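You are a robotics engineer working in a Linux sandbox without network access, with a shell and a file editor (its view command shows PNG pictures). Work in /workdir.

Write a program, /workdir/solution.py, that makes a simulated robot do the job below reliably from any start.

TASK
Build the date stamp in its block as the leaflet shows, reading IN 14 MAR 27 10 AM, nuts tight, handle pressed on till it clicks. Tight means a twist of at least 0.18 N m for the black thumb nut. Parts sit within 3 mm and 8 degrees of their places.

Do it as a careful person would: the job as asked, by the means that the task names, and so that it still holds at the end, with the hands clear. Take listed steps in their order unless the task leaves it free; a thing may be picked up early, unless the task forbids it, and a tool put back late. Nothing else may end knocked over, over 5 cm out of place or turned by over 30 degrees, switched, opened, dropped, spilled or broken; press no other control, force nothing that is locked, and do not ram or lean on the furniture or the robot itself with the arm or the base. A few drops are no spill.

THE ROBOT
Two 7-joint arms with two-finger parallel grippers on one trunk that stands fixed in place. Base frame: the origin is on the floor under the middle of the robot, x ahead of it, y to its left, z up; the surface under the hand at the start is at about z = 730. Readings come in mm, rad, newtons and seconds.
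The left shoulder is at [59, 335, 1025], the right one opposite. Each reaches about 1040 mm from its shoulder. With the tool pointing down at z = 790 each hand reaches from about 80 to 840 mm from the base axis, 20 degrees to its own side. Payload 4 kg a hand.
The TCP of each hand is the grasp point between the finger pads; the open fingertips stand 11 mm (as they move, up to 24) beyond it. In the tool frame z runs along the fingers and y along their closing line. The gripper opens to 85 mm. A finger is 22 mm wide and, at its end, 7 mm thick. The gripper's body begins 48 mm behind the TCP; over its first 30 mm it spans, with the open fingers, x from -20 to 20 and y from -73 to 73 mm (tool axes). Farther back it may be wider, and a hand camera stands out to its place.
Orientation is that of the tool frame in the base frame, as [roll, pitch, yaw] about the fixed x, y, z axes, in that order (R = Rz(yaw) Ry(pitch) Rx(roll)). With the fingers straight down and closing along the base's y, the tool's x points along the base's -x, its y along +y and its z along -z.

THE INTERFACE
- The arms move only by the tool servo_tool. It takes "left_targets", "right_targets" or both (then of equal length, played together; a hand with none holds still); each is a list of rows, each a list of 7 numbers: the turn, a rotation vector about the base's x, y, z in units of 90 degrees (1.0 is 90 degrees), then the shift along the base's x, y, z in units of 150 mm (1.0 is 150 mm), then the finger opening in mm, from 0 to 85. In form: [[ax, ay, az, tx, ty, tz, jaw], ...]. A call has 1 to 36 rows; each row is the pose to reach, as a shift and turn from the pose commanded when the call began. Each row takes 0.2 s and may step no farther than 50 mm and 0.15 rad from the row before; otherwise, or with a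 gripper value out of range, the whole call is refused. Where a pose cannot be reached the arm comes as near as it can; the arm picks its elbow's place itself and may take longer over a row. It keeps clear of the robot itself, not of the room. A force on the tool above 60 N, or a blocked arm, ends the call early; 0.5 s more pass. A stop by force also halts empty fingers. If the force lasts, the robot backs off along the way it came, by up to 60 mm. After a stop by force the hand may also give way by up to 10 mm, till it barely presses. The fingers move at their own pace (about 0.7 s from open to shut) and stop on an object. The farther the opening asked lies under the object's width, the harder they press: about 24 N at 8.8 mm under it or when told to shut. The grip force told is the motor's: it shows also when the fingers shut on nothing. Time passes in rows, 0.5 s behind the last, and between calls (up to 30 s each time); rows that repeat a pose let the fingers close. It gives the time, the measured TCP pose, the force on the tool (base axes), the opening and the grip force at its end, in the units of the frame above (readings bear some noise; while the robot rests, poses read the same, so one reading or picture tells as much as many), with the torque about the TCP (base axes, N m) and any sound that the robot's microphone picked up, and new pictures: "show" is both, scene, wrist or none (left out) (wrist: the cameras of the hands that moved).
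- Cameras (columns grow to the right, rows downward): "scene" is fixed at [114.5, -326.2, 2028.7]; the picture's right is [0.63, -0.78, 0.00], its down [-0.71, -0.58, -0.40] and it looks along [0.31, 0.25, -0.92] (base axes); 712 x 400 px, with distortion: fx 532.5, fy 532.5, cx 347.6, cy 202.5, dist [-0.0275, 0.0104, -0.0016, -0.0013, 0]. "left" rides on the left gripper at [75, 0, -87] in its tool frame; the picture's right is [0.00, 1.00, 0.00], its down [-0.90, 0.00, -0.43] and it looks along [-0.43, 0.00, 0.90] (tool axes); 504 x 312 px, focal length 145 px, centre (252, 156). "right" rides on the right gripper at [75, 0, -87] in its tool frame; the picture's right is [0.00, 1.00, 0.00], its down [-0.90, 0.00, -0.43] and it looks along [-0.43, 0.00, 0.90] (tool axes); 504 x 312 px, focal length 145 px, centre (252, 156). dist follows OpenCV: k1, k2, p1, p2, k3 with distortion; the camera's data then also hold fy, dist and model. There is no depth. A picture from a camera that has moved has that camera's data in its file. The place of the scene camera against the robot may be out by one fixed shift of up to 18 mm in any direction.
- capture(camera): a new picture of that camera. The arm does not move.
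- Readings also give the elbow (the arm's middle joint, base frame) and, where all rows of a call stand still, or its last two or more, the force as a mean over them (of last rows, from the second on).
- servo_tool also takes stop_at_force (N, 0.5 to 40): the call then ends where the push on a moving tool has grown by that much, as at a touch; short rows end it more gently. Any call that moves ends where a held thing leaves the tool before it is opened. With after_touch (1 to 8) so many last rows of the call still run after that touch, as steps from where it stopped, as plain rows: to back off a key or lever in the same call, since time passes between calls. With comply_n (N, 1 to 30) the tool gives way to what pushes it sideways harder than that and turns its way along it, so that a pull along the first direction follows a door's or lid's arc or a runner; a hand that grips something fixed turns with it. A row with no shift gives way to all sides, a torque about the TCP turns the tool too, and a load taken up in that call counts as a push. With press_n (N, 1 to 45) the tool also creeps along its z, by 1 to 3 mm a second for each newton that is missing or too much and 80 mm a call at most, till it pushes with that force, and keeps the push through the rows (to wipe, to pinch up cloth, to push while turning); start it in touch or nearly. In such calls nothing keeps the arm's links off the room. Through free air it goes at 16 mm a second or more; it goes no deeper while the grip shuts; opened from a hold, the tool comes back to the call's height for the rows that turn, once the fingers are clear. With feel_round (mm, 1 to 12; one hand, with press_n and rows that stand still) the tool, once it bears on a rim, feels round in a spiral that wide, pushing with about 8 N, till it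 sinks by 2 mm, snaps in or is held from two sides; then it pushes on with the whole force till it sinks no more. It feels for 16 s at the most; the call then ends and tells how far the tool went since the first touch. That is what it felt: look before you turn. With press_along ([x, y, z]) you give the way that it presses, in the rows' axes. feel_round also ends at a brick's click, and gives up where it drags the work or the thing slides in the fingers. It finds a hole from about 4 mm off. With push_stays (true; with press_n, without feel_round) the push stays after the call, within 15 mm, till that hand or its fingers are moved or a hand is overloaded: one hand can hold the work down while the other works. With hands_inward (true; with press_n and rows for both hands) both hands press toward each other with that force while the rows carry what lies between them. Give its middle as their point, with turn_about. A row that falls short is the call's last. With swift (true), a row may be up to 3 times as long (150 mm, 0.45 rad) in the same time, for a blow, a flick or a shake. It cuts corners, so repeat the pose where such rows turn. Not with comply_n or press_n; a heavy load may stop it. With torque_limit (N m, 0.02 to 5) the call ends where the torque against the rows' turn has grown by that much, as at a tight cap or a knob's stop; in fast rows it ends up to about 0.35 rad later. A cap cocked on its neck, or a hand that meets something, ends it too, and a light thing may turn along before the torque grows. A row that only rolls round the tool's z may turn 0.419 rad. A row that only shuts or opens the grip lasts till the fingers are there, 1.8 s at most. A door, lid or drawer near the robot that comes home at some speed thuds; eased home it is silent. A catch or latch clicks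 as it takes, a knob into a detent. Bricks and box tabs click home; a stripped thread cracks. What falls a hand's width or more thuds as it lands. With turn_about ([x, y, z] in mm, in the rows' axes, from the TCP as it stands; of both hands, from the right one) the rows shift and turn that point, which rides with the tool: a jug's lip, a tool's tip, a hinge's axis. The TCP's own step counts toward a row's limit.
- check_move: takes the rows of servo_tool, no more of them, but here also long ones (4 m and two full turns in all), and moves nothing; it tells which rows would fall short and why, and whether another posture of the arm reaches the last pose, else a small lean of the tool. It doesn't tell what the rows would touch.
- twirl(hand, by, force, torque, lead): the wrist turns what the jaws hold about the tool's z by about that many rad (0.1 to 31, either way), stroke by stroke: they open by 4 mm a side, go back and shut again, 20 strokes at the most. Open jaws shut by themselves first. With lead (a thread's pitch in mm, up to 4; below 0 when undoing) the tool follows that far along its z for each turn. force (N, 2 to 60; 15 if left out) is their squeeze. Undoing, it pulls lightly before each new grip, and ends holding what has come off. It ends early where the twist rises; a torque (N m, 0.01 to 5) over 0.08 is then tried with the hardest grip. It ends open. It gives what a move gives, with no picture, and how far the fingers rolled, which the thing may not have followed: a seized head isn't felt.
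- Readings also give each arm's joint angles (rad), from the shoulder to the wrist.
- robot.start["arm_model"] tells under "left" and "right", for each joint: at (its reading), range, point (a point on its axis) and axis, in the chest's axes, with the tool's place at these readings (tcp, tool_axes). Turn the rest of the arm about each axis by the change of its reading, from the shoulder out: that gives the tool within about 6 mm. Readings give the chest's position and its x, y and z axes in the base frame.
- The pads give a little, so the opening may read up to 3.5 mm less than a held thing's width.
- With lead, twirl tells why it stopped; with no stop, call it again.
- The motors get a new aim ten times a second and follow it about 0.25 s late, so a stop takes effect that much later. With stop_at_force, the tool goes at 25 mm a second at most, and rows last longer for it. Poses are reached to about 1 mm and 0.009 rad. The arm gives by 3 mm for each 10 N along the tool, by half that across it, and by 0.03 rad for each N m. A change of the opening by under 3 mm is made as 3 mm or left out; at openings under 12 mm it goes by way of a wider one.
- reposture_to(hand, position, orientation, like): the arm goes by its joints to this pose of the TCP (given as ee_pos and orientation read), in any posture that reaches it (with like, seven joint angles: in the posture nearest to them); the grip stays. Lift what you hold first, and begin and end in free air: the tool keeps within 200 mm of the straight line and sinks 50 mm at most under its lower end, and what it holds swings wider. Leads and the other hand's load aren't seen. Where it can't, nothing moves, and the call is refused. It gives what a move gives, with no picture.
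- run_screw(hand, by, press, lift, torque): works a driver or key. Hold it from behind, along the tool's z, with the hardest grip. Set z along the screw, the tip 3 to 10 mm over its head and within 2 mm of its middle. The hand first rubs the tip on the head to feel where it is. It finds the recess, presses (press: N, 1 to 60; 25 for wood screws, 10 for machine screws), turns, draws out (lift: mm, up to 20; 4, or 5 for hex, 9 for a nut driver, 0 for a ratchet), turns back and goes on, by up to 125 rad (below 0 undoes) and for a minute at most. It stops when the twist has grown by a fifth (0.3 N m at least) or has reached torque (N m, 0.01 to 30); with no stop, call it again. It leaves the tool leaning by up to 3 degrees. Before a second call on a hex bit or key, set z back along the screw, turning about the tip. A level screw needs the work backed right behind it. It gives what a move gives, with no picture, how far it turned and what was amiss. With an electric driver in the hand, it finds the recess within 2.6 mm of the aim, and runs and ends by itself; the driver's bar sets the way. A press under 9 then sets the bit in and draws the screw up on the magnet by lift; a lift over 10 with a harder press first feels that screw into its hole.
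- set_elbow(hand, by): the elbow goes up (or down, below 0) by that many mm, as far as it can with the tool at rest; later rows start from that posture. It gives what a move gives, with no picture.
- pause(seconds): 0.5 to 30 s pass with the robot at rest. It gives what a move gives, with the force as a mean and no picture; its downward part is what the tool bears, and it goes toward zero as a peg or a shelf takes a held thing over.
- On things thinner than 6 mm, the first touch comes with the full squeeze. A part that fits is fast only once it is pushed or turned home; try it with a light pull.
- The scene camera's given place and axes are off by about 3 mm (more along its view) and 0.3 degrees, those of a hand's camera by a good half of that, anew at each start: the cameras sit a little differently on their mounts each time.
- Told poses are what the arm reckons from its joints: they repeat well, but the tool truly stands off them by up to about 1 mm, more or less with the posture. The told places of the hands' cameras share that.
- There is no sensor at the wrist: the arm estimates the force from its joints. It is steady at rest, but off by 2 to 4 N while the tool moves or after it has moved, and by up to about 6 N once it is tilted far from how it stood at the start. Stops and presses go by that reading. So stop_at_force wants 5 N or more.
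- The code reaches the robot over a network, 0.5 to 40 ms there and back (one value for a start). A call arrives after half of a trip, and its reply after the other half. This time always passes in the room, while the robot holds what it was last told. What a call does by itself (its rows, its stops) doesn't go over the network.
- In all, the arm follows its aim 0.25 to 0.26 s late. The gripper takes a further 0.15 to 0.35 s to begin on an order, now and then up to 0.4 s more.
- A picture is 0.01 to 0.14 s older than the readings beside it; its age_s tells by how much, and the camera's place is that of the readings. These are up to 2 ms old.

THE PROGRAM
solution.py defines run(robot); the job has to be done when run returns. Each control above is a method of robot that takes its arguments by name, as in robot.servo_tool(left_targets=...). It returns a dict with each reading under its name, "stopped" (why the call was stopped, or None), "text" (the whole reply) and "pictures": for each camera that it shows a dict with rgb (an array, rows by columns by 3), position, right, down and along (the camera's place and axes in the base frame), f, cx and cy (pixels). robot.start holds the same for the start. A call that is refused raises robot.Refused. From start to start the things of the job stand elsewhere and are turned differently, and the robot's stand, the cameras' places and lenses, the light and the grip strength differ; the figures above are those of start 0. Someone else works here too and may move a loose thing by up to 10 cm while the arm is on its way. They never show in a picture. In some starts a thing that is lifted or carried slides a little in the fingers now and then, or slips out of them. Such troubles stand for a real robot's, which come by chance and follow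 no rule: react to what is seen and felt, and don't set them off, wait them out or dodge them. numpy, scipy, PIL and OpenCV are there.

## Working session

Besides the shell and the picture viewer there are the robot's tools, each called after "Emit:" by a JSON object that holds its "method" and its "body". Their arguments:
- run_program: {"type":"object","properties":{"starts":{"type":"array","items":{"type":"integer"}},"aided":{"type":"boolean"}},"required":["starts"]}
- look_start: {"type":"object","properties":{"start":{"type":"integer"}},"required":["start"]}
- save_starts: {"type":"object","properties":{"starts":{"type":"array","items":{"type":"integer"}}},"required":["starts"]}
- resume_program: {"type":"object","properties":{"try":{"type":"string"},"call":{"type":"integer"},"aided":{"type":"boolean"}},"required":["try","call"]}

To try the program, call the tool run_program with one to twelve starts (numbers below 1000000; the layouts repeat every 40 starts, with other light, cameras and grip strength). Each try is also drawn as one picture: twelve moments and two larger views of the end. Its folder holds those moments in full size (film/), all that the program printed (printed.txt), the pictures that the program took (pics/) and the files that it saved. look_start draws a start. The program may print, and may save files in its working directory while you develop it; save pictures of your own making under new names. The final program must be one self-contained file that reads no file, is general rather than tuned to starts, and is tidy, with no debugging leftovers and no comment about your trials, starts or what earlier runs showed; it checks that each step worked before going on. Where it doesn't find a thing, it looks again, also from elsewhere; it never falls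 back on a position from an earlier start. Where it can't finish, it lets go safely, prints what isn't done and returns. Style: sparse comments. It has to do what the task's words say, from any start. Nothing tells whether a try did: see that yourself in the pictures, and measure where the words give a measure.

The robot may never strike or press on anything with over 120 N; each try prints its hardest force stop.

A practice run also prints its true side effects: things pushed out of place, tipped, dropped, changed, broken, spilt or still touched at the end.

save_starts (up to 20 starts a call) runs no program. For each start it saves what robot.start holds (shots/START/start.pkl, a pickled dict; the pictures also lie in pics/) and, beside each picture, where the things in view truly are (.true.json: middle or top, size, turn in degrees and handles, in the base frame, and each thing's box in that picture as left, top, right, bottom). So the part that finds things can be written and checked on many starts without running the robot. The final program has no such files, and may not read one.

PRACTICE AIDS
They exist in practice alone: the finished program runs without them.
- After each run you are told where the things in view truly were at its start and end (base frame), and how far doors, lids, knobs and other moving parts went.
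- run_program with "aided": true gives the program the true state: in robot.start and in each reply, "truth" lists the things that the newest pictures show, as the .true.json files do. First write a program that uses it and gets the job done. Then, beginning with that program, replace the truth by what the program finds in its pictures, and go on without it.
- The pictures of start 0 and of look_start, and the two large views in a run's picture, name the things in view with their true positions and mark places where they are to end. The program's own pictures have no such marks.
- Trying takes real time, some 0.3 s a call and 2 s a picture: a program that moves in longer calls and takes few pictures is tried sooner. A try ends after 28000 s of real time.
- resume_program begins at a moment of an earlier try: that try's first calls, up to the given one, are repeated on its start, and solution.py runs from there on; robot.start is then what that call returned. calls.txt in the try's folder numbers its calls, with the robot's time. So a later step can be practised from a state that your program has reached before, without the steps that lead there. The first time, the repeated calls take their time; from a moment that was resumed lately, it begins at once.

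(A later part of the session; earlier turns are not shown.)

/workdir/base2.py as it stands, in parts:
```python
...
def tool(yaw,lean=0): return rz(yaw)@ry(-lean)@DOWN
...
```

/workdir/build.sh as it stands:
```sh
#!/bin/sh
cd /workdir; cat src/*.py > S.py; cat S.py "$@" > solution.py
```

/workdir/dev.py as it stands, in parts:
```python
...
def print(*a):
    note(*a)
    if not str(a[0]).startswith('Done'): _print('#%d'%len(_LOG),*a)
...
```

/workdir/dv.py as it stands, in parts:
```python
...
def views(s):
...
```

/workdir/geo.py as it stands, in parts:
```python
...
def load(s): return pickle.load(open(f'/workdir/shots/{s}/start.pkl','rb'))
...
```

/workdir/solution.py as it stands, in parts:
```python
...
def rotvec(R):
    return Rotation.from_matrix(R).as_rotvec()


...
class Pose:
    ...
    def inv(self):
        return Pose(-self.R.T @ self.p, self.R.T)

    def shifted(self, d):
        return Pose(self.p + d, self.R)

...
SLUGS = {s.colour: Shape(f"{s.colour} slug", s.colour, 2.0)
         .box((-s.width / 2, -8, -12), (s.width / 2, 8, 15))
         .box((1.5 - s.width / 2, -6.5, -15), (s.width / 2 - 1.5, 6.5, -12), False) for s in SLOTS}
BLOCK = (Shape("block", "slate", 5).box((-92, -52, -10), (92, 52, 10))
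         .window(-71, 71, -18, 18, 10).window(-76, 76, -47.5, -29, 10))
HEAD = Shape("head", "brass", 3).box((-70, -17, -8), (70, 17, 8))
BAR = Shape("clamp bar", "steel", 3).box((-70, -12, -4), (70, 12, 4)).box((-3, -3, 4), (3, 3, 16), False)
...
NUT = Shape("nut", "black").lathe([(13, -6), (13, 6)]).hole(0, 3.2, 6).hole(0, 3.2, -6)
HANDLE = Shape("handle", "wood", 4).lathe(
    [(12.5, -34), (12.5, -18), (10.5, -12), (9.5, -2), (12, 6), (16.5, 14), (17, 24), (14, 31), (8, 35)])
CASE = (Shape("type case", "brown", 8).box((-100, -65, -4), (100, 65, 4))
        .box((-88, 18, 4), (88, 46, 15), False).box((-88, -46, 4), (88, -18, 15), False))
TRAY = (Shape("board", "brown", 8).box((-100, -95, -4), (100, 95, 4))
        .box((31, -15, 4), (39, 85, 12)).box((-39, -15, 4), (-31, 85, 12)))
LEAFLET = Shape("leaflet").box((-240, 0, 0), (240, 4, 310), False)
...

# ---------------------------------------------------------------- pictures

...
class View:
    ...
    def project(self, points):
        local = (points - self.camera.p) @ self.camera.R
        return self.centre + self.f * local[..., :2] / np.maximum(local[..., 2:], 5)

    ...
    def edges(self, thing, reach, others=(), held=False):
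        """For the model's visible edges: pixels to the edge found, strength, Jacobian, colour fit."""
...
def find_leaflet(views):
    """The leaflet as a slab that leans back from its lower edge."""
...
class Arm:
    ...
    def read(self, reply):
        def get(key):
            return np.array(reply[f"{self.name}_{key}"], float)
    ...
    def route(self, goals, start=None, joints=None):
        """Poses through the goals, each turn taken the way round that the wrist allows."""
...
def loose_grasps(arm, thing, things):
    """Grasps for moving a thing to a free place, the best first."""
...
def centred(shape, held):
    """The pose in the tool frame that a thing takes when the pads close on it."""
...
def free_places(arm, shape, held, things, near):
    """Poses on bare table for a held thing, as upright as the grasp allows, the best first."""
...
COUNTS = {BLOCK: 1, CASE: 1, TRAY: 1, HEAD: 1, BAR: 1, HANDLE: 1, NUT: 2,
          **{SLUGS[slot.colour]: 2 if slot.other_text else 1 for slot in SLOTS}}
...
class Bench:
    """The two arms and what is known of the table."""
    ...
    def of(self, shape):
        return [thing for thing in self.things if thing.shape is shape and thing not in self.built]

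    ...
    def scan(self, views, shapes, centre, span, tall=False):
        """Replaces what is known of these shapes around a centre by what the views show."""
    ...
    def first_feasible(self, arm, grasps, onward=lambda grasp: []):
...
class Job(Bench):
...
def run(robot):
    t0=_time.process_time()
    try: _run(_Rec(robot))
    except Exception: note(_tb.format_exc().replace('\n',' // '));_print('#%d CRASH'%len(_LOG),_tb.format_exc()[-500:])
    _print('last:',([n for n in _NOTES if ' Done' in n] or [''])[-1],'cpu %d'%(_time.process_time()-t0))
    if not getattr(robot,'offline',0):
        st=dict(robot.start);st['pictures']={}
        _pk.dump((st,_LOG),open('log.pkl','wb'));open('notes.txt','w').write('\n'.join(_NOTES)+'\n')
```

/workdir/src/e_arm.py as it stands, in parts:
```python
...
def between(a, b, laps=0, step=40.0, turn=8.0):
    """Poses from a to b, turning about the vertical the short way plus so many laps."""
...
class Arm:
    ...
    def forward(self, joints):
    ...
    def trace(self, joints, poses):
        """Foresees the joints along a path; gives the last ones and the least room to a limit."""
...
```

```bash
cd /workdir && cat src/f_plan.py src/g_hands.py
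```

```text
# ---------------------------------------------------------------- grasps and places

class Relief:
    """The heights of the things on the table, seen from above, in cells of 2 mm."""

    def __init__(self, things):
        self.grown = {0: np.full((500, 800), TABLE, np.float32)}
        for thing in things:
            points = thing.pose(thing.shape.skin)
            np.maximum.at(self.grown[0], self.cells(points), points[:, 2])

    @staticmethod
    def cells(points):
        return tuple(np.clip(((points[:, :2] - [150, -800]) / 2).round().astype(int), 0, [499, 799]).T)

    def room(self, points, margin=2):
        """How far the points could sink, staying margin mm to the side of everything."""
        if margin not in self.grown:
            disc = cv2.getStructuringElement(cv2.MORPH_ELLIPSE, (margin + 1, margin + 1))
            self.grown[margin] = cv2.dilate(self.grown[0], disc)
        return (points[:, 2] - self.grown[margin][self.cells(points)]).min()


@dataclass
class Grasp:
    tool: Pose
    width: float
    opening: float
    cost: float


def closings(thing):
    """Lines along which the fingers may close on a round thing."""
    axis = thing.pose.R[:, 2]
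    if abs(axis[2]) > 0.97:
        return [unit(np.cross(axis, spin(Z, a) @ X)) for a in range(0, 180, 30)]
    return [spin(axis, a) @ unit(np.cross(axis, Z)) for a in (0, 25, -25)]


def holds(thing):
    """Where a loose thing may be taken: point, closing line and a cost."""
    shape, pose = thing.shape, thing.pose
    x, y, z = pose.R.T
    if shape is NUT:
        return [(pose.p, line, 0) for line in closings(thing)]
    if shape is HANDLE:
        points = [(18, 0)] if z[2] > 0.9 else [(-20, 0), (18, 4)]
        return [(pose([0, 0, height]), line, cost) for height, cost in points for line in closings(thing)]
    if shape.slug:
        height = 10 if z[2] > 0.9 else -5 if z[2] < -0.9 else 5
        return [(pose([0, 0, height]), x, 0), (pose([0, 0, height]), y, 0), (pose([0, 0, 1]), z, 6)] + (
            [(pose([0, 0, -2]), line, 8) for line in (x, y)] if abs(z[2]) < 0.9 else [])
    return [(pose([along, 0, 2 if shape is HEAD else 1]), y, abs(along) / 3) for along in (0, 12, -12, 24, -24)]


def ups(shape, held):
    """Directions in a held thing that may point up when it is put down, the wanted one first."""
    if shape.slug:
        return [Z, X, -X, Y, -Y]
    return [Z, unit(flat(-held.R[2]))] if shape is HANDLE else [Z]


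def can_level(up):
    """Whether the hand stays off the table with this direction of the tool pointing up."""
    return abs(up[1]) < 0.3 and angle(up, -Z) < (66 if up[0] > 0 else 39)


def grip_on(thing, tool, opening, around, whole):
    """Raises a tool pose until the hand is clear, and measures what the pads would then hold."""
    local = (tool.inv() @ thing.pose)(thing.shape.skin)
    across = local[(np.abs(local[:, 0]) < 11) & (local[:, 2] < 24), 1]
    if not len(across):
        return None
    width = np.ptp(across)
    shut = int(min(width, 60))
    tool = tool @ Pose([0, across.min() + width / 2, 24 - fingertip(shut)])
    pads, rest = hand_skin(shut, shut + opening)
    room = min(around.room(tool(pads), 4 if opening > 8 else 2) - 1.3, whole.room(tool(rest), 6) - 4)
    tool = tool.shifted(-min(room, 0) * Z)
    local = (tool.inv() @ thing.pose)(thing.shape.skin)
    across = local[(np.abs(local[:, 0]) < 11) & (local[:, 2] < fingertip(shut) - 0.5), 1]
    if room < -9 or len(across) < 8:
        return None
    patch = 4 * min((across < across.min() + 2).sum(), (across > across.max() - 2).sum())
    if patch < 24 or np.ptp(across) < width - 2.5:
        return None
    return Grasp(tool, np.ptp(across), shut + opening, (100 - min(patch, 100)) / 10 - min(room, 0) / 2)


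def loose_grasps(arm, thing, things):
    """Grasps for moving a thing to a free place, the best first."""
    around, whole, grasps = Relief([t for t in things if t is not thing]), Relief(things), []
    for (point, line, cost), sign in itertools.product(holds(thing), (1, -1)):
        y = sign * line
        for lean, roll in itertools.product((0, 12, -12, 26, -26, 37, -37), (0, 9, -9, 17, -17)):
            if abs(y[2]) > 0.55:
                break
            z = spin(y, lean) @ unit(y[2] * y - Z)
            R = np.column_stack([np.cross(y, z), y, z])
            straight = Pose(point - 19 * z + 30 * Z, R)
            R = R @ spin(X, roll)
            tool = Pose(point - 19 * R[:, 2], R)
            needless = roll and arm.spare_reach(straight) > 0 and abs(y[2]) < 0.2
            if needless or arm.spare_reach(tool.shifted(30 * Z)) < 0:
                continue
            held = tool.inv() @ thing.pose
            levels = [can_level(held.R @ up) for up in ups(thing.shape, held)]
            for opening in (14, 7):
                grasp = grip_on(thing, tool, opening, around, whole)
                if grasp:
                    grasp.cost += (cost + angle(R[:, 2], -Z) / 12 + abs(roll) / 2 + 3 * (opening < 8)
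                                   + (0 if levels[0] else 9 if any(levels) else 40))
                    grasps.append(grasp)
    return sorted(grasps, key=lambda grasp: grasp.cost)


def fitting_grasps(thing, things):
    """Upright grasps from which a thing that stands level can go into the stamp, the best first."""
    shape = thing.shape
    around, whole = Relief([t for t in things if t is not thing]), Relief(things)
    tip = 6 if shape.slug else {HEAD: -1.5, BAR: -3, NUT: -4, HANDLE: 11}[shape]
    aside = max(0, 9 - shape.boxes[0][1][0]) if shape.slug else 0
    grasps = []
    for yaw in range(0, 360, 30) if shape in (NUT, HANDLE) else (180, 0):
        for opening in (14, 7):
            tool = thing.pose @ Pose([aside, 0, tip + 24], tool_down(yaw))
            grasp = grip_on(thing, tool, opening, around, whole)
            if grasp and grasp.tool.p[2] < tool.p[2] + 1:
                grasps.append(replace(grasp, cost=3 * (opening < 8) + (shape.slug and yaw == 0)))
    return sorted(grasps, key=lambda grasp: grasp.cost)


def centred(shape, held):
    """The pose in the tool frame that a thing takes when the pads close on it."""
    line = held.R[1]
    if shape in (NUT, HANDLE):
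        line = unit(flat(line))
    else:
        line = np.where(np.abs(line) == np.abs(line).max(), np.sign(line), 0)
    held = Pose(20 * Z, aligning(held.R @ line, Y)) @ held.shifted(-20 * Z)
    across = held(shape.skin)[:, 1]
    return held.shifted(-(across.min() + across.max()) / 2 * Y)


def free_places(arm, shape, held, things, near):
    """Poses on bare table for a held thing, as upright as the grasp allows, the best first."""
    relief, places = Relief(things), []
    spots = [np.array([x, y, TABLE + 1]) for x in (390, 430, 470) for y in range(-320, 201, 40)]
    rooms = [max([r for r in range(30, 131, 20) if relief.room(spot + r * DISC, 10) > 0], default=0) for spot in spots]
    costs = [np.linalg.norm(spot - near) / 40 + (130 - room) / 4 for spot, room in zip(spots, rooms)]
    hand = np.vstack(hand_skin(20, 50))
    for rank, up in enumerate(ups(shape, held)):
        for k, yaw in itertools.product(np.argsort(costs)[:3], range(0, 360, 15)):
            pose = Pose(spots[k], spin(Z, yaw) @ aligning(up, Z))
            pose = pose.shifted((TABLE - pose(shape.skin)[:, 2].min()) * Z)
            tool = pose @ held.inv()
            tilt = angle(tool.R[:, 2], -Z)
            if tilt > 70 or relief.room(tool(hand)) < -1 or relief.room(pose(shape.skin), 8) < -1:
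                continue
            cost = costs[k] + tilt / 10 + 100 * (rank > 0)
            if tilt > 20:
                cost += angle(flat(tool.R[:, 2]), -arm.side * Y) / 6
            elif rank:
                cost += angle(pose.R[:, 2], arm.side * Y) / 6
            else:
                cost += min(angle(pose.R[:, 0], s * (spin(Z, -60) @ X)) for s in (1, -1)) / 12
            places.append((cost, pose))
    return [pose for _, pose in sorted(places, key=lambda place: place[0])]


DISC = np.array([r * spin(Z, a) @ X for r in np.arange(0, 1.01, 0.125) for a in range(0, 360, 10)])


# ---------------------------------------------------------------- looking, taking and putting down

COUNTS = {BLOCK: 1, CASE: 1, TRAY: 1, HEAD: 1, BAR: 1, HANDLE: 1, NUT: 2,
          **{SLUGS[slot.colour]: 2 if slot.other_text else 1 for slot in SLOTS}}
SURVEY = {"left": [(540, 300), (690, 280), (680, 80), (540, 60)],
          "right": [(540, -130), (680, -130), (690, -400), (540, -420)]}


def slot_of(shape):
    return next(slot for slot in SLOTS if slot.colour == shape.colour)


def apart(a, b):
    return np.linalg.norm(a.pose.p - b.pose.p)


class Bench:
    """The two arms and what is known of the table."""

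    def __init__(self, robot):
        self.left, self.right = Arm(robot, "left"), Arm(robot, "right")
        self.things, self.built, self.parked, self.failed_grasps = [], [], set(), []
        self.surveys = 0

    def of(self, shape):
        return [thing for thing in self.things if thing.shape is shape and thing not in self.built]

    def outline(self, arm, jaw):
        points = list(hand_skin(*sorted(4 * round(w / 4) for w in (arm.width, arm.width if arm.held else jaw))))
        return np.vstack(points + ([arm.held.pose(arm.held.shape.skin)] if arm.held else []))

    def travel(self, arm, goal, jaw=85):
        """Moves over everything to a pose, with the other arm out of the way."""
        other = self.left if arm is self.right else self.right
        if goal.p[2] < 940:
            self.park(other)
        self.parked.discard(arm)
        relief, points = Relief(self.things), self.outline(arm, jaw)
        height = max(arm.aim.p[2], goal.p[2])
        poses = [arm.aim.at_height(height)] + arm.route([goal.at_height(height)], arm.aim.at_height(height))[0]
        height += max(0, 10 - min(relief.room(pose(points), 14) for pose in poses))
        rise, goals = arm.aim.at_height(height), [goal.at_height(height)] + [goal] * int(height > goal.p[2] + 0.01)
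        if height > arm.aim.p[2] + 0.01:
            if arm.held or abs(jaw - arm.width) < 5:
                goals.insert(0, rise)
            else:
                arm.move(arm.route([rise])[0])
        arm.move(arm.route(goals)[0], None if arm.held else jaw)

    def park(self, arm):
        if arm not in self.parked:
            self.travel(arm, Pose([370, arm.side * 480, 950], tool_down(arm.side * 70)))
            self.parked.add(arm)

    def survey(self):
        """Looks over the whole table; each further survey looks from other places."""
        shift = np.array([(0, 0, 0), (-70, 70, 0), (-30, -80, 30)][self.surveys % 3])
        views = []
        for arm in (self.left, self.right):
            own = []
            for x, y in SURVEY[arm.name]:
                self.travel(arm, arm.within_reach(Pose(shift + [x, y, 865], tool_down(arm.side * 20))))
                own.append(arm.picture())
            arm.lens = calibrated_lens(own)
            for view in own:
                view.camera = view.tool @ arm.lens
            views += own
        self.surveys += 1
        self.things = [thing for thing in self.things if thing in self.built or (self.built and thing.shape is BLOCK)]
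        self.things += find_leaflet(views)
        shapes = [shape for shape in COUNTS if not (self.built and shape is BLOCK)]
        self.scan(views, shapes, np.array([620, -90]), np.array([270, 560]), self.surveys > 1)
        for thing in self.things:
            if thing.shape.slug and thing.upright:
                thing.favour = 0.1 * read_slug(thing, views, slot_of(thing.shape))[2]

    def scan(self, views, shapes, centre, span, tall=False):
        """Replaces what is known of these shapes around a centre by what the views show."""
        for shape in shapes:
            old = [t for t in self.of(shape) if (np.abs(t.pose.p[:2] - centre[:2]) < span - 5).all()]
            self.things = [thing for thing in self.things if thing not in old]
            room = COUNTS[shape] - sum(thing.shape is shape for thing in self.built)
            hiding = [t for t in self.things if t.shape in (CASE, BLOCK) or t in self.built]
            found = find(shape, views, centre[:2] - span, centre[:2] + span, COUNTS[shape], hiding, tall) if room else []
            for thing in found:
                large = [t for t in self.things if t.shape is shape or not t.shape.slug or t in self.built]
                if thing.score > (0.25 if shape in (BLOCK, CASE, TRAY) else 0.38) and not any(
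                        overlaps(thing, other) for other in large):
                    thing.favour = next((t.favour for t in old if apart(t, thing) < 10), 0.0)
                    self.things.append(thing)
            surplus = sorted(self.of(shape), key=lambda thing: (thing in found, merit(thing)))[::-1][room:]
            self.things = [thing for thing in self.things if thing not in surplus]

    def look(self, arm, point, yaw, height=0.0, spread=0.0):
        """Pictures of a point from four sides."""
        relief, points, poses = Relief(self.things), np.vstack(hand_skin(84, 84)), []
        outward = heading(point - arm.shoulder)
        for turn in sorted((arm.side * (yaw + 90 * k - outward) - 5) % 360 + 5 for k in range(4)):
            R = tool_down(outward + arm.side * min(turn, 315))
            for back in (0, 20, 45, 75, 110):
                spot = point + spread * R[:, 0] - back * X
                pose = arm.within_reach(Pose(spot, R).at_height(max(point[2] + 38, TABLE + 52) + height))
                lift = max(0, 11 - relief.room(pose(points), 16))
                if lift < 45:
                    break
            poses.append(arm.within_reach(pose.shifted(lift * Z)))
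        if len(arm.route(poses[-1:])[0]) < len(arm.route(poses[:1])[0]):
            poses.reverse()
        views = []
        for pose in poses:
            self.travel(arm, pose)
            views.append(arm.picture())
        return views

    def examine(self, arm, thing):
        """Looks closely at a thing; gives it as now seen, or None if it is no longer there."""
        shape, point = thing.shape, thing.pose.p
        side = thing.pose.R[:, 0] if abs(thing.pose.R[2, 2]) > 0.7 else thing.pose.R[:, 2]
        long = shape in (HEAD, BAR, BLOCK)
        views = self.look(arm, point, heading(side) + 45 * long, 15 * long)
        for neighbour in [t for t in self.things if t.shape not in (shape, BLOCK, CASE, TRAY, LEAFLET, HEAD, BAR)]:
            if neighbour not in self.built and apart(neighbour, thing) < 60:
                for seen in find(neighbour.shape, views, neighbour.pose.p - 45, neighbour.pose.p + 45)[:1]:
                    if seen.score > 0.5 and apart(seen, neighbour) < 15:
                        neighbour.pose, neighbour.level = seen.pose, seen.level
        self.scan(views, [shape], point, 135 if long else 70 if shape is HANDLE else 45, point[2] > TABLE + 28)
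        for seen in self.of(shape):
            if apart(seen, thing) < 25:
                return seen, views
        self.search(arm, shape, point)
        return None, views

    def search(self, arm, shape, point):
        views = self.look(arm, np.array([point[0], point[1], TABLE]), 20, 70, 25)
        self.scan(views, [shape], point, 200 if shape in (HEAD, BAR, BLOCK) else 150, True)

    def choose(self, shape):
        """The loose thing of this shape that is most likely the wanted one."""
        for _ in range(3):
            things = [thing for thing in self.of(shape) if thing.favour > -0.025]
            if things:
                return max(things, key=lambda thing: thing.favour + 0.001 * thing.score)
            self.survey()
        raise GiveUp(f"the {shape.name} was not found")

    def first_feasible(self, arm, grasps, onward=lambda grasp: []):
        def cost(grasp):
            return grasp.cost + 6 * sum(
                np.linalg.norm(grasp.tool.p - tool.p) < 12 and abs(grasp.tool.R[:, 1] @ tool.R[:, 1]) > 0.95
                for tool in self.failed_grasps)
        for grasp in sorted(grasps, key=cost)[:25]:
            if arm.can_visit([grasp.tool.shifted(25 * Z), grasp.tool] + onward(grasp)):
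                return grasp
        return None

    def pick(self, arm, thing, grasp):
        room = Relief(self.things).room(grasp.tool(np.vstack(hand_skin(84, 84))), 14)
        self.travel(arm, arm.within_reach(grasp.tool.shifted(max(20, 10 - room) * Z)))
        others = [t for t in self.things if t is not thing and apart(t, thing) < 130]
        check = fit_edges(thing.shape, thing.pose, [arm.picture()], (2, 2, 0.5, 1, 1, 2), (3, 2, 1.5), others)
        if check.score < 0.25 or apart(check, thing) > 3:
            raise Failed(f"the {thing.shape.name} is not where it was seen")
        self.failed_grasps.append(grasp.tool)
        arm.grip(grasp.opening)
        arm.move(arm.route([grasp.tool.at_height(arm.aim.p[2])])[0])
        if arm.lower(grasp.tool, 3.0) > 2.5:
            raise Failed(f"the fingers met something beside the {thing.shape.name}")
        arm.grip(0)
        if abs(arm.width - grasp.width + 0.5) > 3.5:
            raise Failed(f"the grip on the {thing.shape.name} reads {arm.width:.0f} mm")
        self.things.remove(thing)
        arm.held = replace(thing, pose=centred(thing.shape, arm.pose.inv() @ thing.pose))
        arm.move(arm.route([arm.aim.shifted(25 * Z)])[0])
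        self.failed_grasps.clear()

    def set_down(self, arm):
        held = arm.held
        near = (arm.pose.p + [430, -60, TABLE]) / 2
        for pose in free_places(arm, held.shape, held.pose, self.things, near)[:20]:
            tool = pose @ held.pose.inv()
            if arm.can_visit([tool.shifted(40 * Z), tool]):
                break
        else:
            raise Failed(f"there is no free place for the {held.shape.name}")
        self.travel(arm, tool.shifted(15 * Z))
        arm.lower(tool.shifted(-3 * Z), 1.5)
        self.let_go(arm, Thing(held.shape, pose, 1.0, True, held.favour))

    def let_go(self, arm, thing, gap=18):
        arm.held = None
        self.things.append(thing)
        arm.grip(arm.width + gap)
        arm.move(arm.route([arm.aim.shifted(-35 * arm.aim.R[:, 2])])[0])

    def take(self, shape, targets):
        """Ends with the thing upright in the right hand; gives the one of the target poses that suits."""
        shunned = None
        for _ in range(10):
            thing = self.choose(shape)
            near = self.right.spare_reach(Pose(thing.pose.p + 55 * Z, tool_down(0))) > 0
            arm = self.right if thing.pose.p[1] < -20 or (near and thing.upright) else self.left
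            if arm is shunned:
                arm = self.left if arm is self.right else self.right
            thing, views = self.examine(arm, thing)
            if not thing:
                continue
            sure = True
            if shape.slug and thing.upright:
                turned_right, margin, thing.favour = read_slug(thing, views, slot_of(shape))
                thing.pose, sure = turned_right.pose, margin > 0.06
                if thing is not self.choose(shape):
                    continue
            if arm is self.right and thing.upright and sure:
                for target in targets:
                    def onward(grasp):
                        return [(target @ thing.pose.inv() @ grasp.tool).shifted(up * Z) for up in (25, 0)]
                    grasp = self.first_feasible(arm, fitting_grasps(thing, self.things), onward)
                    if grasp:
                        self.pick(arm, thing, grasp)
                        return target
            grasp = self.first_feasible(arm, loose_grasps(arm, thing, self.things))
            shunned = None if grasp else arm
            if grasp:
                self.pick(arm, thing, grasp)
                self.set_down(arm)
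        raise Failed(f"the {shape.name} could not be taken")

    def recover(self):
        """After a mishap: puts down what is still held, and notes where a lost thing fell."""
        for arm in (self.left, self.right):
            if arm in self.parked:
                continue
            if arm.held and arm.width < 6:
                fallen = Pose(arm.pose.p).at_height(TABLE + 10)
                shape, arm.held = arm.held.shape, None
                arm.line(arm.aim.shifted(15 * Z))
                self.search(arm, shape, fallen.p)
            elif arm.held:
                self.set_down(arm)
            else:
                arm.grip(max(arm.jaw, min(85, arm.width + 8)))
                arm.line(arm.within_reach(arm.aim.shifted(25 * Z)))
```

```bash
cd /workdir && cat src/h_job.py; ls runs | tail -5; ls runs/018*
```

```text
# ---------------------------------------------------------------- the job

class Job(Bench):
    block = head = None

    def retry(self, step, *args):
        for _ in range(7):
            try:
                if self.troubled:
                    self.recover()
                self.troubled = False
                return step(*args)
            except Failed as trouble:
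                self.troubled = True
                print(f"Trying again: {trouble}.")
        raise GiveUp("it kept going wrong")

    troubled = False

    def reach_to_spare(self, block):
        return min(self.right.spare_reach(Pose(block([x, 0, 90]), tool_down(0))) for x in STUDS)

    def ready_block(self):
        for _ in range(6):
            self.block, _ = self.examine(self.right, self.choose(BLOCK))
            if self.block and self.reach_to_spare(self.block.pose) > 0:
                return
            if self.block:
                self.draw_block_nearer()
        raise Failed("the block is not within reach")

    def draw_block_nearer(self):
        arm, block = self.right, self.block.pose
        relief = Relief([thing for thing in self.things if thing is not self.block])
        sole, home = block(box_skin((-92, -52, -9), (92, 52, -9), 5)), unit(flat(arm.shoulder - block.p))
        pulls = []
        for way in (spin(Z, a) @ home for a in range(-60, 61, 10)):
            length = next((d for d in range(5, 250, 5) if self.reach_to_spare(block.shifted(d * way)) > 4), 250)
            blocked = any(relief.room(sole + d * way, 4) < 0 for d in range(5, length + 6, 5))
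            pulls.append((length + 300 * blocked, length * way))
        pull = min(pulls, key=lambda option: option[0])[1]
        along = block.R[:, 0] @ unit(pull)
        spot = block([45 * along, 0, 4])
        outward = heading(-pull)
        tools = [Pose(spot - fingertip(16) * R[:, 2] + 11 * np.sin(np.radians(lean)) * Z, R)
                 for lean in (0, 8, 16, 24) for R in [tool_down(outward, lean)]]
        tool = next((tool for tool in tools if arm.spare_reach(tool.shifted(25 * Z)) > 0), tools[-1])
        self.travel(arm, tool.shifted(25 * Z), 16)
        arm.lower(tool.shifted(-2 * Z), 2.0)
        arm.line(arm.aim.shifted(pull + 12 * unit(pull)), step=3.5, press_n=18, press_along=[0, 0, -1])
        arm.line(arm.aim.shifted(25 * Z - 2 * unit(pull)))
        self.block.pose = block.shifted(pull)

    def lower_onto(self, base, target, depth):
        """Brings the held part over its place on the base and lowers it; gives how high it stays."""
        arm, held = self.right, self.right.held
        hover = (target @ held.pose.inv()).shifted((depth + 6) * Z)
        self.travel(arm, hover)
        view = arm.picture()
        seen = fit_edges(held.shape, view.tool @ held.pose, [view], (2, 0.2, 0.7, 0.3, 3, 0.3), (5, 4, 3, 2, 1.5, 1.5),
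                         held=True, axes=view.tool.R)
        stamp = [thing for thing in [self.block] + self.built if thing is not base]
        check = fit_edges(base.shape, base.pose, [view], (2, 2, 0.01, 0.01, 0.01, 2), (4, 3, 2, 1.5), stamp + [seen], True)
        note("hover", held.shape.name, view.tool.inv() @ seen.pose, held.pose, seen.score, base.pose.inv() @ check.pose, check.score)
        if check.score < 0.2 or apart(check, base) > 2.5:
            raise Moved("the stamp is not where it was seen")
        if seen.score < 0.3 or np.linalg.norm(seen.pose.p - view.tool(held.pose.p)) > 3:
            raise Failed(f"the {held.shape.name} has slid in the fingers")
        goal = target @ held.pose.inv()
        arm.line(goal.shifted((depth + 2) * Z))
        arm.settle(goal)
        trim = flat(arm.aim.p - goal.p)
        arm.lower(goal.shifted(trim - 1.5 * Z), 1.0)
        note("lowered", arm.pose.p - goal.p, arm.force)
        if arm.pose.p[2] - goal.p[2] > 1.5:
            arm.play([arm.aim], press_n=6, feel_round=2.5)
            note("felt", arm.pose.p - goal.p, arm.force, arm.reply["text"])
        return arm.pose.p[2] - goal.p[2]

    def install(self, shape, base, places, depth, slack=1.5):
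        target = self.take(shape, [base.pose @ place for place in places])
        if self.lower_onto(base, target, depth) > slack:
            self.right.line(self.right.aim.shifted((depth + 8) * Z))
            raise Failed(f"the {shape.name} did not go in")
        return Thing(shape, target, 1.0, True)

    def confirm(self, part, point):
        """Looks at the stamp, renews the head's pose and checks the part that was fitted last."""
        views = self.look(self.right, point, heading(self.block.pose.R[:, 0]))
        others = [thing for thing in [self.block] + self.built if thing is not part]
        seen = refine(part.shape, part.pose, views, False, others, (4, 3, 2, 1.5, 1.5))
        note("confirm", part.shape.name, part.pose.inv() @ seen.pose, seen.score)
        if seen.score < 0.3 or apart(seen, part) > 2.5 or angle(seen.pose.R[:, 2], Z) > 7:
            raise Failed(f"the {part.shape.name} does not sit in its place")
        self.built.append(part)
        head = self.head = self.built[0]
        seen = refine(HEAD, head.pose, views, True, [self.block] + self.built[1:], (2, 1.5, 1.5))
        note("head", head.pose.inv() @ seen.pose, seen.score)
        shift = seen.pose @ head.pose.inv()
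        for thing in self.built:
            thing.pose = shift @ thing.pose

    def fit_head(self):
        head = self.install(HEAD, self.block, [Pose(12 * Z)], 6)
        self.let_go(self.right, head, 10)
        self.confirm(head, head.pose([SLOTS[0].x, 0, 8]))

    def fit_slug(self, slot):
        slug = self.install(SLUGS[slot.colour], self.head, [Pose([slot.x, 0, 7])], 13)
        self.let_go(self.right, slug, 8)
        self.confirm(slug, self.head.pose([slot.x + 17 if slot is not SLOTS[-1] else 0, 0, 10]))

    def fit_bar(self):
        bar = self.install(BAR, self.head, [Pose(26 * Z, spin(Z, a)) for a in (0, 180)], 20)
        self.let_go(self.right, bar, 10)
        self.confirm(bar, self.head.pose([0, 0, 25]))

    def steps(self):
        yield "the block", self.ready_block
        yield "the head", self.fit_head
        for slot in SLOTS:
            yield f"the slug {slot.text}", functools.partial(self.fit_slug, slot)
        yield "the clamp bar", self.fit_bar


def run(robot):
    job = Job(robot)
    steps = list(job.steps())
    try:
        job.retry(job.survey)
        while steps:
            job.retry(steps[0][1])
            print(f"Done: {steps.pop(0)[0]}.")
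    except GiveUp as trouble:
        print(f"Gave up, as {trouble}. Not done: {', '.join(name for name, _ in steps)}.")
    for arm in (job.left, job.right):
        job.park(arm)
014_start7
015_start15
016_start15
017_start15
018_start3
calls.txt
film
film.png
pics
printed.txt
solution.py
```

```bash
cd /workdir && cat dv.py data.py truth.py | head -90; cat runs/018_start3/calls.txt | head -12; ls runs/018_start3/pics | head -8; python3 -c "
import json;print(json.load(open('shots/3/pics/000_scene.true.json')))" | cut -c1-1500
```

```text
from S import *
from data import *
import time
np.set_printoptions(suppress=True,precision=2,linewidth=150)
NAMES={'setting block':BLOCK,'stamp head':HEAD,'clamp bar':BAR,'black thumb nut':NUT,'stamp handle':HANDLE,'type case':CASE,'stamp board':TRAY,**{c+' type slug':s for c,s in SLUGS.items()}}
def views(s):
    D=data(s);P=D['pics'];V=[None]*len(P);L={}
    for h in('left','right'):
        ii=[i for i,p in enumerate(P) if p['hand']==h];tint=None
        for i in ii:
            p=P[i];V[i]=View(p,Pose(p['p'],p['R']),LENS,85,tint);tint=V[i].table_tint if tint is None else tint;V[i].tag=p['tag'];V[i].truth=p['truth'];V[i].hand=h
        L[h]=calibrated_lens([V[i] for i in ii[:4]])
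        for i in ii: V[i].camera=V[i].tool@L[h]
    return D,V,L
def centre(t):
    return t.pose({HEAD:[0,0,17],BAR:[0,0,6],CASE:[0,0,5.5],TRAY:[0,0,4]}.get(t.shape,[0,0,0]))
def tilt(t): return angle(t.pose.R[:,2],Z)
def draw(v,things,scale=3,box=None):
    im=cv2.resize(v.rgb.clip(0,255).astype(np.uint8)[:,:,::-1],None,fx=scale,fy=scale,interpolation=cv2.INTER_CUBIC)
    for t in things:
        p=t.pose(t.shape.edges[:,:3]);e=t.shape.edges;eye=t.pose.inv()(v.camera.p)-e[:,:3];f=np.c_[(e[:,6:9]*eye).sum(1),(e[:,9:12]*eye).sum(1)]>0
        for u in v.project(p[(f[:,0]!=f[:,1])|(f.all(1)&(e[:,12]>0))]): cv2.circle(im,tuple(((u+.5)*scale).astype(int)),1,(255,0,255),-1)
    if box:
        u=(v.project(things[0].pose.p)*scale).astype(int)+box*scale;im=cv2.copyMakeBorder(im,*[box*scale]*4,0)
        u=np.clip(u,box*scale,np.array(im.shape[1::-1])-box*scale);im=im[u[1]-box*scale:u[1]+box*scale,u[0]-box*scale:u[0]+box*scale]
    return im
import pickle,glob,re,numpy as np
def runs():
    out={}
    for f in sorted(glob.glob('/workdir/runs/*/data.pkl')):
        out[int(re.search(r'start(\d+)',f).group(1))]=f
    return out
def data(s): return pickle.load(open(runs()[s],'rb'))
import json
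def truth(s):
    T={}
    for c in ['scene','left','right']:
        for t in json.load(open(f'/workdir/shots/{s}/pics/000_{c}.true.json'))['things']:
            T[(t['name'],tuple(t['centre']))]=t
    return [t for k,t in sorted(T.items())]
1 2.9 s servo_tool
2 5.0 s servo_tool
3 5.8 s servo_tool
4 7.1 s servo_tool
5 7.8 s servo_tool
6 9.5 s servo_tool
7 10.2 s servo_tool
8 11.7 s servo_tool
9 12.4 s servo_tool
10 16.7 s servo_tool
11 20.6 s servo_tool
12 22.0 s servo_tool
000_left.json
000_left.png
000_right.json
000_right.png
000_scene.json
000_scene.png
004_left.json
004_left.png
{'time_s': 0.0, 'things': [{'name': 'setting block', 'centre': [669.0, -119.0, 740.0], 'size': [184.0, 104.0, 20.0], 'yaw': 6.0, 'tilt': 0, 'foot_top_z': [730.0, 750.0], 'box': [314, 148, 388, 233]}, {'name': 'stamp head', 'centre': [678.0, -455.0, 767.0], 'size': [140.0, 34.0, 50.0], 'yaw': -159.0, 'tilt': 7, 'foot_top_z': [737.0, 797.0], 'box': [487, 147, 501, 164]}, {'name': 'red type slug', 'centre': [563.0, 149.0, 738.0], 'size': [12.0, 16.0, 30.0], 'yaw': 90.0, 'tilt': 90, 'foot_top_z': [730.0, 746.0], 'box': [252, 266, 261, 280]}, {'name': 'white type slug', 'centre': [666.0, 186.0, 753.0], 'size': [14.0, 16.0, 30.0], 'yaw': 2.0, 'tilt': 0, 'foot_top_z': [738.0, 768.0], 'box': [219, 229, 230, 240]}, {'name': 'yellow type slug', 'centre': [558.0, 30.0, 738.0], 'size': [20.0, 16.0, 30.0], 'yaw': -94.0, 'tilt': 90, 'foot_top_z': [730.0, 746.0], 'box': [301, 248, 313, 263]}, {'name': 'blue type slug', 'centre': [753.0, 32.0, 738.0], 'size': [14.0, 16.0, 30.0], 'yaw': -108.0, 'tilt': 90, 'foot_top_z': [730.0, 746.0], 'box': [275, 174, 282, 187]}, {'name': 'green type slug', 'centre': [556.0, 119.0, 736.0], 'size': [12.0, 16.0, 30.0], 'yaw': 42.0, 'tilt': 90, 'foot_top_z': [730.0, 742.0],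 'box': [266, 263, 274, 277]}, {'name': 'orange type slug', 'centre': [744.0, 214.0, 737.0], 'size': [14.0, 16.0, 30.0], 'yaw': 40.0, 'tilt': 90, 'foot_top_z': [730.0, 744.0], 'box': [198, 204, 213, 217]}, {'name': 'clamp bar', 'centre': [577.0, -320.0, 748.0], 'size': [140.0, 24.0, 20.0], '
```

```bash
cd /workdir && df -h . | tail -1 && cat > dev.py <<'EOF'


# ---- development harness
import pickle as _pk, traceback as _tb, time as _time, sys as _sys, io as _io, zlib as _zl, base64 as _b64
_LOG=[];_NOTES=[];_CK={};_BASE=[0];RESUME=None
_SHAPES={s.name:s for s in [BLOCK,HEAD,BAR,NUT,HANDLE,CASE,TRAY,LEAFLET,*SLUGS.values()]}
def _fmt(a):
    if isinstance(a,Pose): return '<%s|%s>'%(' '.join('%.1f'%x for x in a.p),' '.join('%.1f'%x for x in np.degrees(rotvec(a.R))))
    if isinstance(a,Thing): return '%s%s s%.2f%s'%(a.shape.name,_fmt(a.pose),a.score,'L'*a.level)
    if isinstance(a,np.ndarray): return '[%s]'%' '.join('%.1f'%x for x in a.ravel())
    if isinstance(a,(float,np.floating)): return '%.2f'%a
    if isinstance(a,str) and '\n' in a: return ' / '.join(l[:300] for l in a.split('\n') if not l.startswith(('left','right','chest','clock','truth')))
    return str(a)
def _n(): return _BASE[0]+len(_LOG)
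def note(*a):
    _NOTES.append('#%d '%_n()+' '.join(map(_fmt,a)))
    if VERBOSE: _print(_NOTES[-1])
VERBOSE=False
_print=print
def print(*a):
    note(*a)
    if not str(a[0]).startswith('Done') and not VERBOSE: _print('#%d'%_n(),*a)
def _key(rgb): return _zl.crc32(np.ascontiguousarray(rgb[:,:,:3]).tobytes())
class _Rec:
    def __init__(s,r): s._r=r;s.start=r.start;s.Refused=r.Refused
    def __getattr__(s,n):
        def f(**k):
            o=getattr(s._r,n)(**k);q=dict(o);q['pictures']={c:{a:(_key(b) if a=='rgb' else b) for a,b in p.items()} for c,p in (o.get('pictures') or {}).items()}
            _LOG.append((n,k,q));return o
        return f
def _dump(job):
    class P(_pk.Pickler):
        def persistent_id(s,o):
            if isinstance(o,Shape): return 's:'+o.name
            if isinstance(o,_Rec): return 'robot'
            if isinstance(o,type) and o in (Pose,Thing,Arm,Job,Grasp): return 'c:'+o.__name__
    for a in (job.left,job.right): a.reply={k:v for k,v in a.reply.items() if k not in('pictures','truth')}
    b=_io.BytesIO();P(b).dump(job.__dict__);return _zl.compress(b.getvalue())
def _load(blob,robot):
    class U(_pk.Unpickler):
        def persistent_load(s,i): return robot if i=='robot' else _SHAPES[i[2:]] if i[0]=='s' else globals()[i[2:]]
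    return U(_io.BytesIO(_zl.decompress(blob))).load()
_retry=Job.retry;_init=Job.__init__
def _retry2(self,step,*a):
    _CK[_n()]=_dump(self);note('CHECKPOINT');return _retry(self,step,*a)
def _init2(self,robot):
    global JOB
    JOB=self
    if RESUME:
        robot.start={**RESUME[2],**robot.start};_init(self,robot);self.__dict__.update(_load(RESUME[1],robot));_BASE[0]=RESUME[0]
    else: _init(self,robot)
Job.retry=_retry2;Job.__init__=_init2
_run=run
def run(robot):
    t0=_time.process_time();R=_Rec(robot)
    try: _run(R)
    except Exception: note(_tb.format_exc().replace('\n',' // '));_print('#%d CRASH'%_n(),_tb.format_exc()[-400:])
    _print('last:',([n for n in _NOTES if ' Done' in n] or [''])[-1],'cpu %d'%(_time.process_time()-t0))
    st=dict(R.start);st['pictures']={}
    _pk.dump(dict(start=st,log=_LOG,ck=_CK,base=_BASE[0]),open('log.pkl','wb'));open('notes.txt','w').write('\n'.join(_NOTES)+'\n')
EOF
cat > resume.py <<'EOF'
"""resume.py RUN CALL: builds solution.py that goes on from that checkpoint"""
import sys,pickle,base64,subprocess,glob
run=glob.glob('runs/'+sys.argv[1]+'*')[0];D=pickle.load(open(run+'/log.pkl','rb'));n=max(k for k in D['ck'] if k<=int(sys.argv[2]))
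subprocess.run(['./build.sh','dev.py']+sys.argv[3:])
st={k:D['start'][k] for k in('arm_model','chest position','chest axes')}
open('solution.py','a').write('\nRESUME=_pk.loads(_b64.b64decode(%r))\n'%base64.b64encode(pickle.dumps((n,D['ck'][n],st))))
print(run,'call',n)
EOF
cat > rp.py <<'EOF'
"""Offline replay. from rp import *; R=Replay('019_start3',call); R.go()"""
import pickle,glob,types,sys,os,numpy as np,cv2
from PIL import Image
np.set_printoptions(suppress=True,precision=2,linewidth=150)
def program(path=None):
    M=types.ModuleType('M');sys.modules['M']=M
    src=open(path).read() if path else ''.join(open(f).read() for f in sorted(glob.glob('/workdir/src/*.py')))+open('/workdir/dev.py').read()
    open('/tmp/M%d.py'%os.getpid(),'w').write(src)
    exec(compile(src,'/tmp/M%d.py'%os.getpid(),'exec'),M.__dict__);return M
class End(BaseException): pass
class Replay:
    class Refused(Exception): pass
    def __init__(s,run,call=0,own=False,stop=10**9,strict=True):
        s.dir=glob.glob('/workdir/runs/'+run+'*')[0];s.D=D=pickle.load(open(s.dir+'/log.pkl','rb'))
        s.M=M=program(s.dir+'/solution.py' if own else None);s.base=D['base'];s.stop=stop;s.strict=strict
        s.n=max([k for k in D['ck'] if k<=call] or [s.base]);s.start=D['start'];s._pics=None
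        M.RESUME=(s.n,D['ck'][s.n],{});M.VERBOSE=True
    def pics(s):
        if s._pics is None:
            f=s.dir+'/picidx.pkl'
            if not os.path.exists(f): pickle.dump({s.M._key(np.array(Image.open(p))):p for p in glob.glob(s.dir+'/pics/*.png')},open(f,'wb'))
            s._pics=pickle.load(open(f,'rb'))
        return s._pics
    def entry(s,n):
        name,k,q=s.D['log'][n-1-s.base];q=dict(q);q['pictures']={c:{**p,'rgb':np.array(Image.open(s.pics()[p['rgb']]))[:,:,:3]} for c,p in q['pictures'].items()}
        return name,k,q
    def __getattr__(s,name):
        def f(**k):
            if s.n-s.base>=len(s.D['log']) or s.n>=s.stop: raise End('end of log')
            s.n+=1;n0,k0,q=s.entry(s.n)
            same=n0==name and k.keys()==k0.keys() and all(np.shape(k[a])==np.shape(k0[a]) and np.allclose(k[a],k0[a],atol=.02) for a in k if a.endswith('targets'))
            if not same and (s.strict or n0!=name or k.get('show')!=k0.get('show')): raise End('diverged at %d'%s.n)
            return q
        return f
    def go(s):
        try: s.M._run(s.M._Rec(s))
        except End as e: print('--',e)
        return s.M.JOB
    def view(s,n,lens=True):
        name,k,q=s.entry(n);(h,p),=q['pictures'].items();M=s.M
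        st=M._load(s.D['ck'][max(s.D['ck'])],None);a=st[h];a.read(q)
        v=M.View(p,a.pose,a.lens,a.width,a.table_tint);v.truth=q.get('truth');v.n=n;return v
    def piccalls(s,a,b): return [n for n in range(max(a,s.base+1),min(b,s.base+len(s.D['log']))+1) if s.D['log'][n-1-s.base][2]['pictures']]
def draw(v,things,scale=3,box=None,at=None):
    im=cv2.resize(v.rgb.clip(0,255).astype(np.uint8)[:,:,::-1],None,fx=scale,fy=scale,interpolation=cv2.INTER_CUBIC)
    for t in things:
        p=t.pose(t.shape.edges[:,:3]);e=t.shape.edges;eye=t.pose.inv()(v.camera.p)-e[:,:3];f=np.c_[(e[:,6:9]*eye).sum(1),(e[:,9:12]*eye).sum(1)]>0
        for u in v.project(p[(f[:,0]!=f[:,1])|(f.all(1)&(e[:,12]>0))]): cv2.circle(im,tuple(((u+.5)*scale).astype(int).tolist()),1,(255,0,255),-1)
    if box:
        u=(v.project(things[0].pose.p if at is None else np.array(at,float))*scale).astype(int)+box*scale;im=cv2.copyMakeBorder(im,*[box*scale]*4,0)
        u=np.clip(u,box*scale,np.array(im.shape[1::-1])-box*scale);im=im[u[1]-box*scale:u[1]+box*scale,u[0]-box*scale:u[0]+box*scale]
    return im
def grid(ims,cols=4,f='/workdir/v/a.png'):
    ims=list(ims);ims+=[np.zeros_like(ims[0])]*(-len(ims)%cols if len(ims)>cols else 0)
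    cv2.imwrite(f,np.vstack([np.hstack(ims[i:i+cols]) for i in range(0,len(ims),cols)]))
EOF
./build.sh; cat > /tmp/t.py <<'EOF'
import sys;sys.path.insert(0,'/workdir')
from dv import *
import pickle
class R: start=pickle.load(open('shots/3/start.pkl','rb'))
b=Bench(R)
D,V,L=views(3)
b.things=find_leaflet(V[:8]);b.scan(V[:8],list(COUNTS),np.array([620,-90]),np.array([270,560]))
for t in b.things: print(t.shape.name,t.pose.p,round(t.score,2),t.level)
th=b.of(SLUGS['red'])[0]
G=loose_grasps(b.left,th,b.things)
g=b.first_feasible(b.left,G);print(g.tool.p,g.tool.R,g.cost,g.opening)
held=centred(th.shape,g.tool.inv()@th.pose);b.things.remove(th)
P=free_places(b.left,th.shape,held,b.things,np.array([490,40,730]));print(len(P))
for p in P[:10]:
    t=p@held.inv();print(p.p,p.R[:,2],t.R[:,2],b.left.route([t.shifted(40*Z),t])[2])
EOF
OMP_NUM_THREADS=1 python3 /tmp/t.py
```

```text
/dev/vda        252G  1.8G   80G   3% /
leaflet [ 842. -182.  730.] 1.0 False
block [ 669.64 -118.14  740.  ] 0.43 True
type case [657.68  91.63 734.  ] 0.64 True
board [ 656.3  -382.27  734.  ] 0.4 True
head [ 679.3  -452.46  749.76] 0.7 False
clamp bar [ 576.8  -319.36  742.  ] 0.6 True
nut [ 721.1  -259.16  736.  ] 0.67 True
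nut [ 757.07 -358.73  740.27] 0.58 False
red slug [564.01 149.79 738.9 ] 0.6 False
white slug [689.45 127.04 753.  ] 0.71 True
white slug [666.45 187.08 753.  ] 0.66 True
yellow slug [625.48 162.82 753.  ] 0.78 True
yellow slug [558.94  31.23 738.  ] 0.72 True
blue slug [752.89  33.23 738.  ] 0.63 True
green slug [557.06 119.12 736.  ] 0.74 True
green slug [689.46  54.78 753.  ] 0.61 True
orange slug [625.62  90.75 753.  ] 0.74 True
orange slug [743.7  214.28 737.82] 0.6 False
[547.53 150.46 759.92] [[-0.8   0.02  0.6 ]
 [ 0.    1.   -0.03]
 [-0.6  -0.02 -0.8 ]] 8.83201254974459 19
144
[390.  40. 745.] [0. 0. 1.] [-0.   -0.76 -0.64] 17.562263915978136
[390.   0. 745.] [0. 0. 1.] [-0.   -0.76 -0.64] 18.761988996166295
[390.  80. 745.] [0. 0. 1.] [-0.   -0.76 -0.64] 17.217757409130712
[390.  40. 745.] [0. 0. 1.] [-0.2  -0.74 -0.64] -90.0
[390.  40. 745.] [0. 0. 1.] [ 0.2  -0.74 -0.64] -90.0
[390.   0. 745.] [0. 0. 1.] [-0.2  -0.74 -0.64] -90.0
[390.   0. 745.] [0. 0. 1.] [ 0.2  -0.74 -0.64] -90.0
[390.  80. 745.] [0. 0. 1.] [-0.2  -0.74 -0.64] 29.363941868621424
[390.  80. 745.] [0. 0. 1.] [ 0.2  -0.74 -0.64] -90.0
[390.  40. 745.] [0. 0. 1.] [-0.38 -0.66 -0.64] 35.74569988873242
```

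```bash
cd /workdir && cat >> /tmp/t.py <<'EOF'
a=b.left
t=P[3]@held.inv()
j=a.joints
print(a.limits)
for pose in between(a.aim,t.shifted(40*Z))+between(t.shifted(40*Z),t):
    j,room=a.trace(j,[pose]);f=a.forward(j)[0]
    print(np.degrees(j).round(),round(room),np.linalg.norm(f.p-pose.p).round(1))
print(a.trace(a.joints,between(a.aim,t.shifted(40*Z))))
EOF
OMP_NUM_THREADS=1 python3 /tmp/t.py | tail -28; grep -n "check_move" base*.py t_ik.py | head; grep -A12 -i "check_move" runs/*/printed.txt | head -30
```

```text
[390.  40. 745.] [0. 0. 1.] [-0.2  -0.74 -0.64] -90.0
[390.  40. 745.] [0. 0. 1.] [ 0.2  -0.74 -0.64] -90.0
[390.   0. 745.] [0. 0. 1.] [-0.2  -0.74 -0.64] -90.0
[390.   0. 745.] [0. 0. 1.] [ 0.2  -0.74 -0.64] -90.0
[390.  80. 745.] [0. 0. 1.] [-0.2  -0.74 -0.64] 29.363941868621424
[390.  80. 745.] [0. 0. 1.] [ 0.2  -0.74 -0.64] -90.0
[390.  40. 745.] [0. 0. 1.] [-0.38 -0.66 -0.64] 35.74569988873242
[[-175.  175.]
 [-126.  126.]
 [-175.  175.]
 [   2.  145.]
 [-175.  175.]
 [-117.  117.]
 [-175.  175.]]
[ -6.  32. -40.  79.  18.  80. 139.] 36 0.0
[ -5.  34. -39.  79.  15.  80. 134.] 37 0.0
[ -4.  36. -38.  80.  12.  79. 129.] 37 0.0
[ -4.  38. -37.  81.   9.  78. 124.] 39 0.0
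[ -5.  40. -37.  83.   5.  75. 120.] 42 0.0
[ -7.  42. -36.  86.   1.  71. 117.] 46 0.0
[ -9.  43. -36.  89.  -3.  66. 115.] 51 0.0
[-11.  45. -37.  94.  -7.  60. 114.] 51 0.0
[-14.  47. -38.  98. -11.  53. 114.] 47 0.0
[-17.  50. -40. 104. -15.  45. 115.] 41 0.0
[-20.  54. -42. 109. -20.  36. 118.] 36 0.0
[-24.  61. -46. 115. -24.  26. 122.] 30 0.0
[-24.  66. -44. 114. -23.  22. 125.] 30 0.0
(array([-0.43,  1.06, -0.8 ,  2.01, -0.43,  0.45,  2.13]), -90.0)
```

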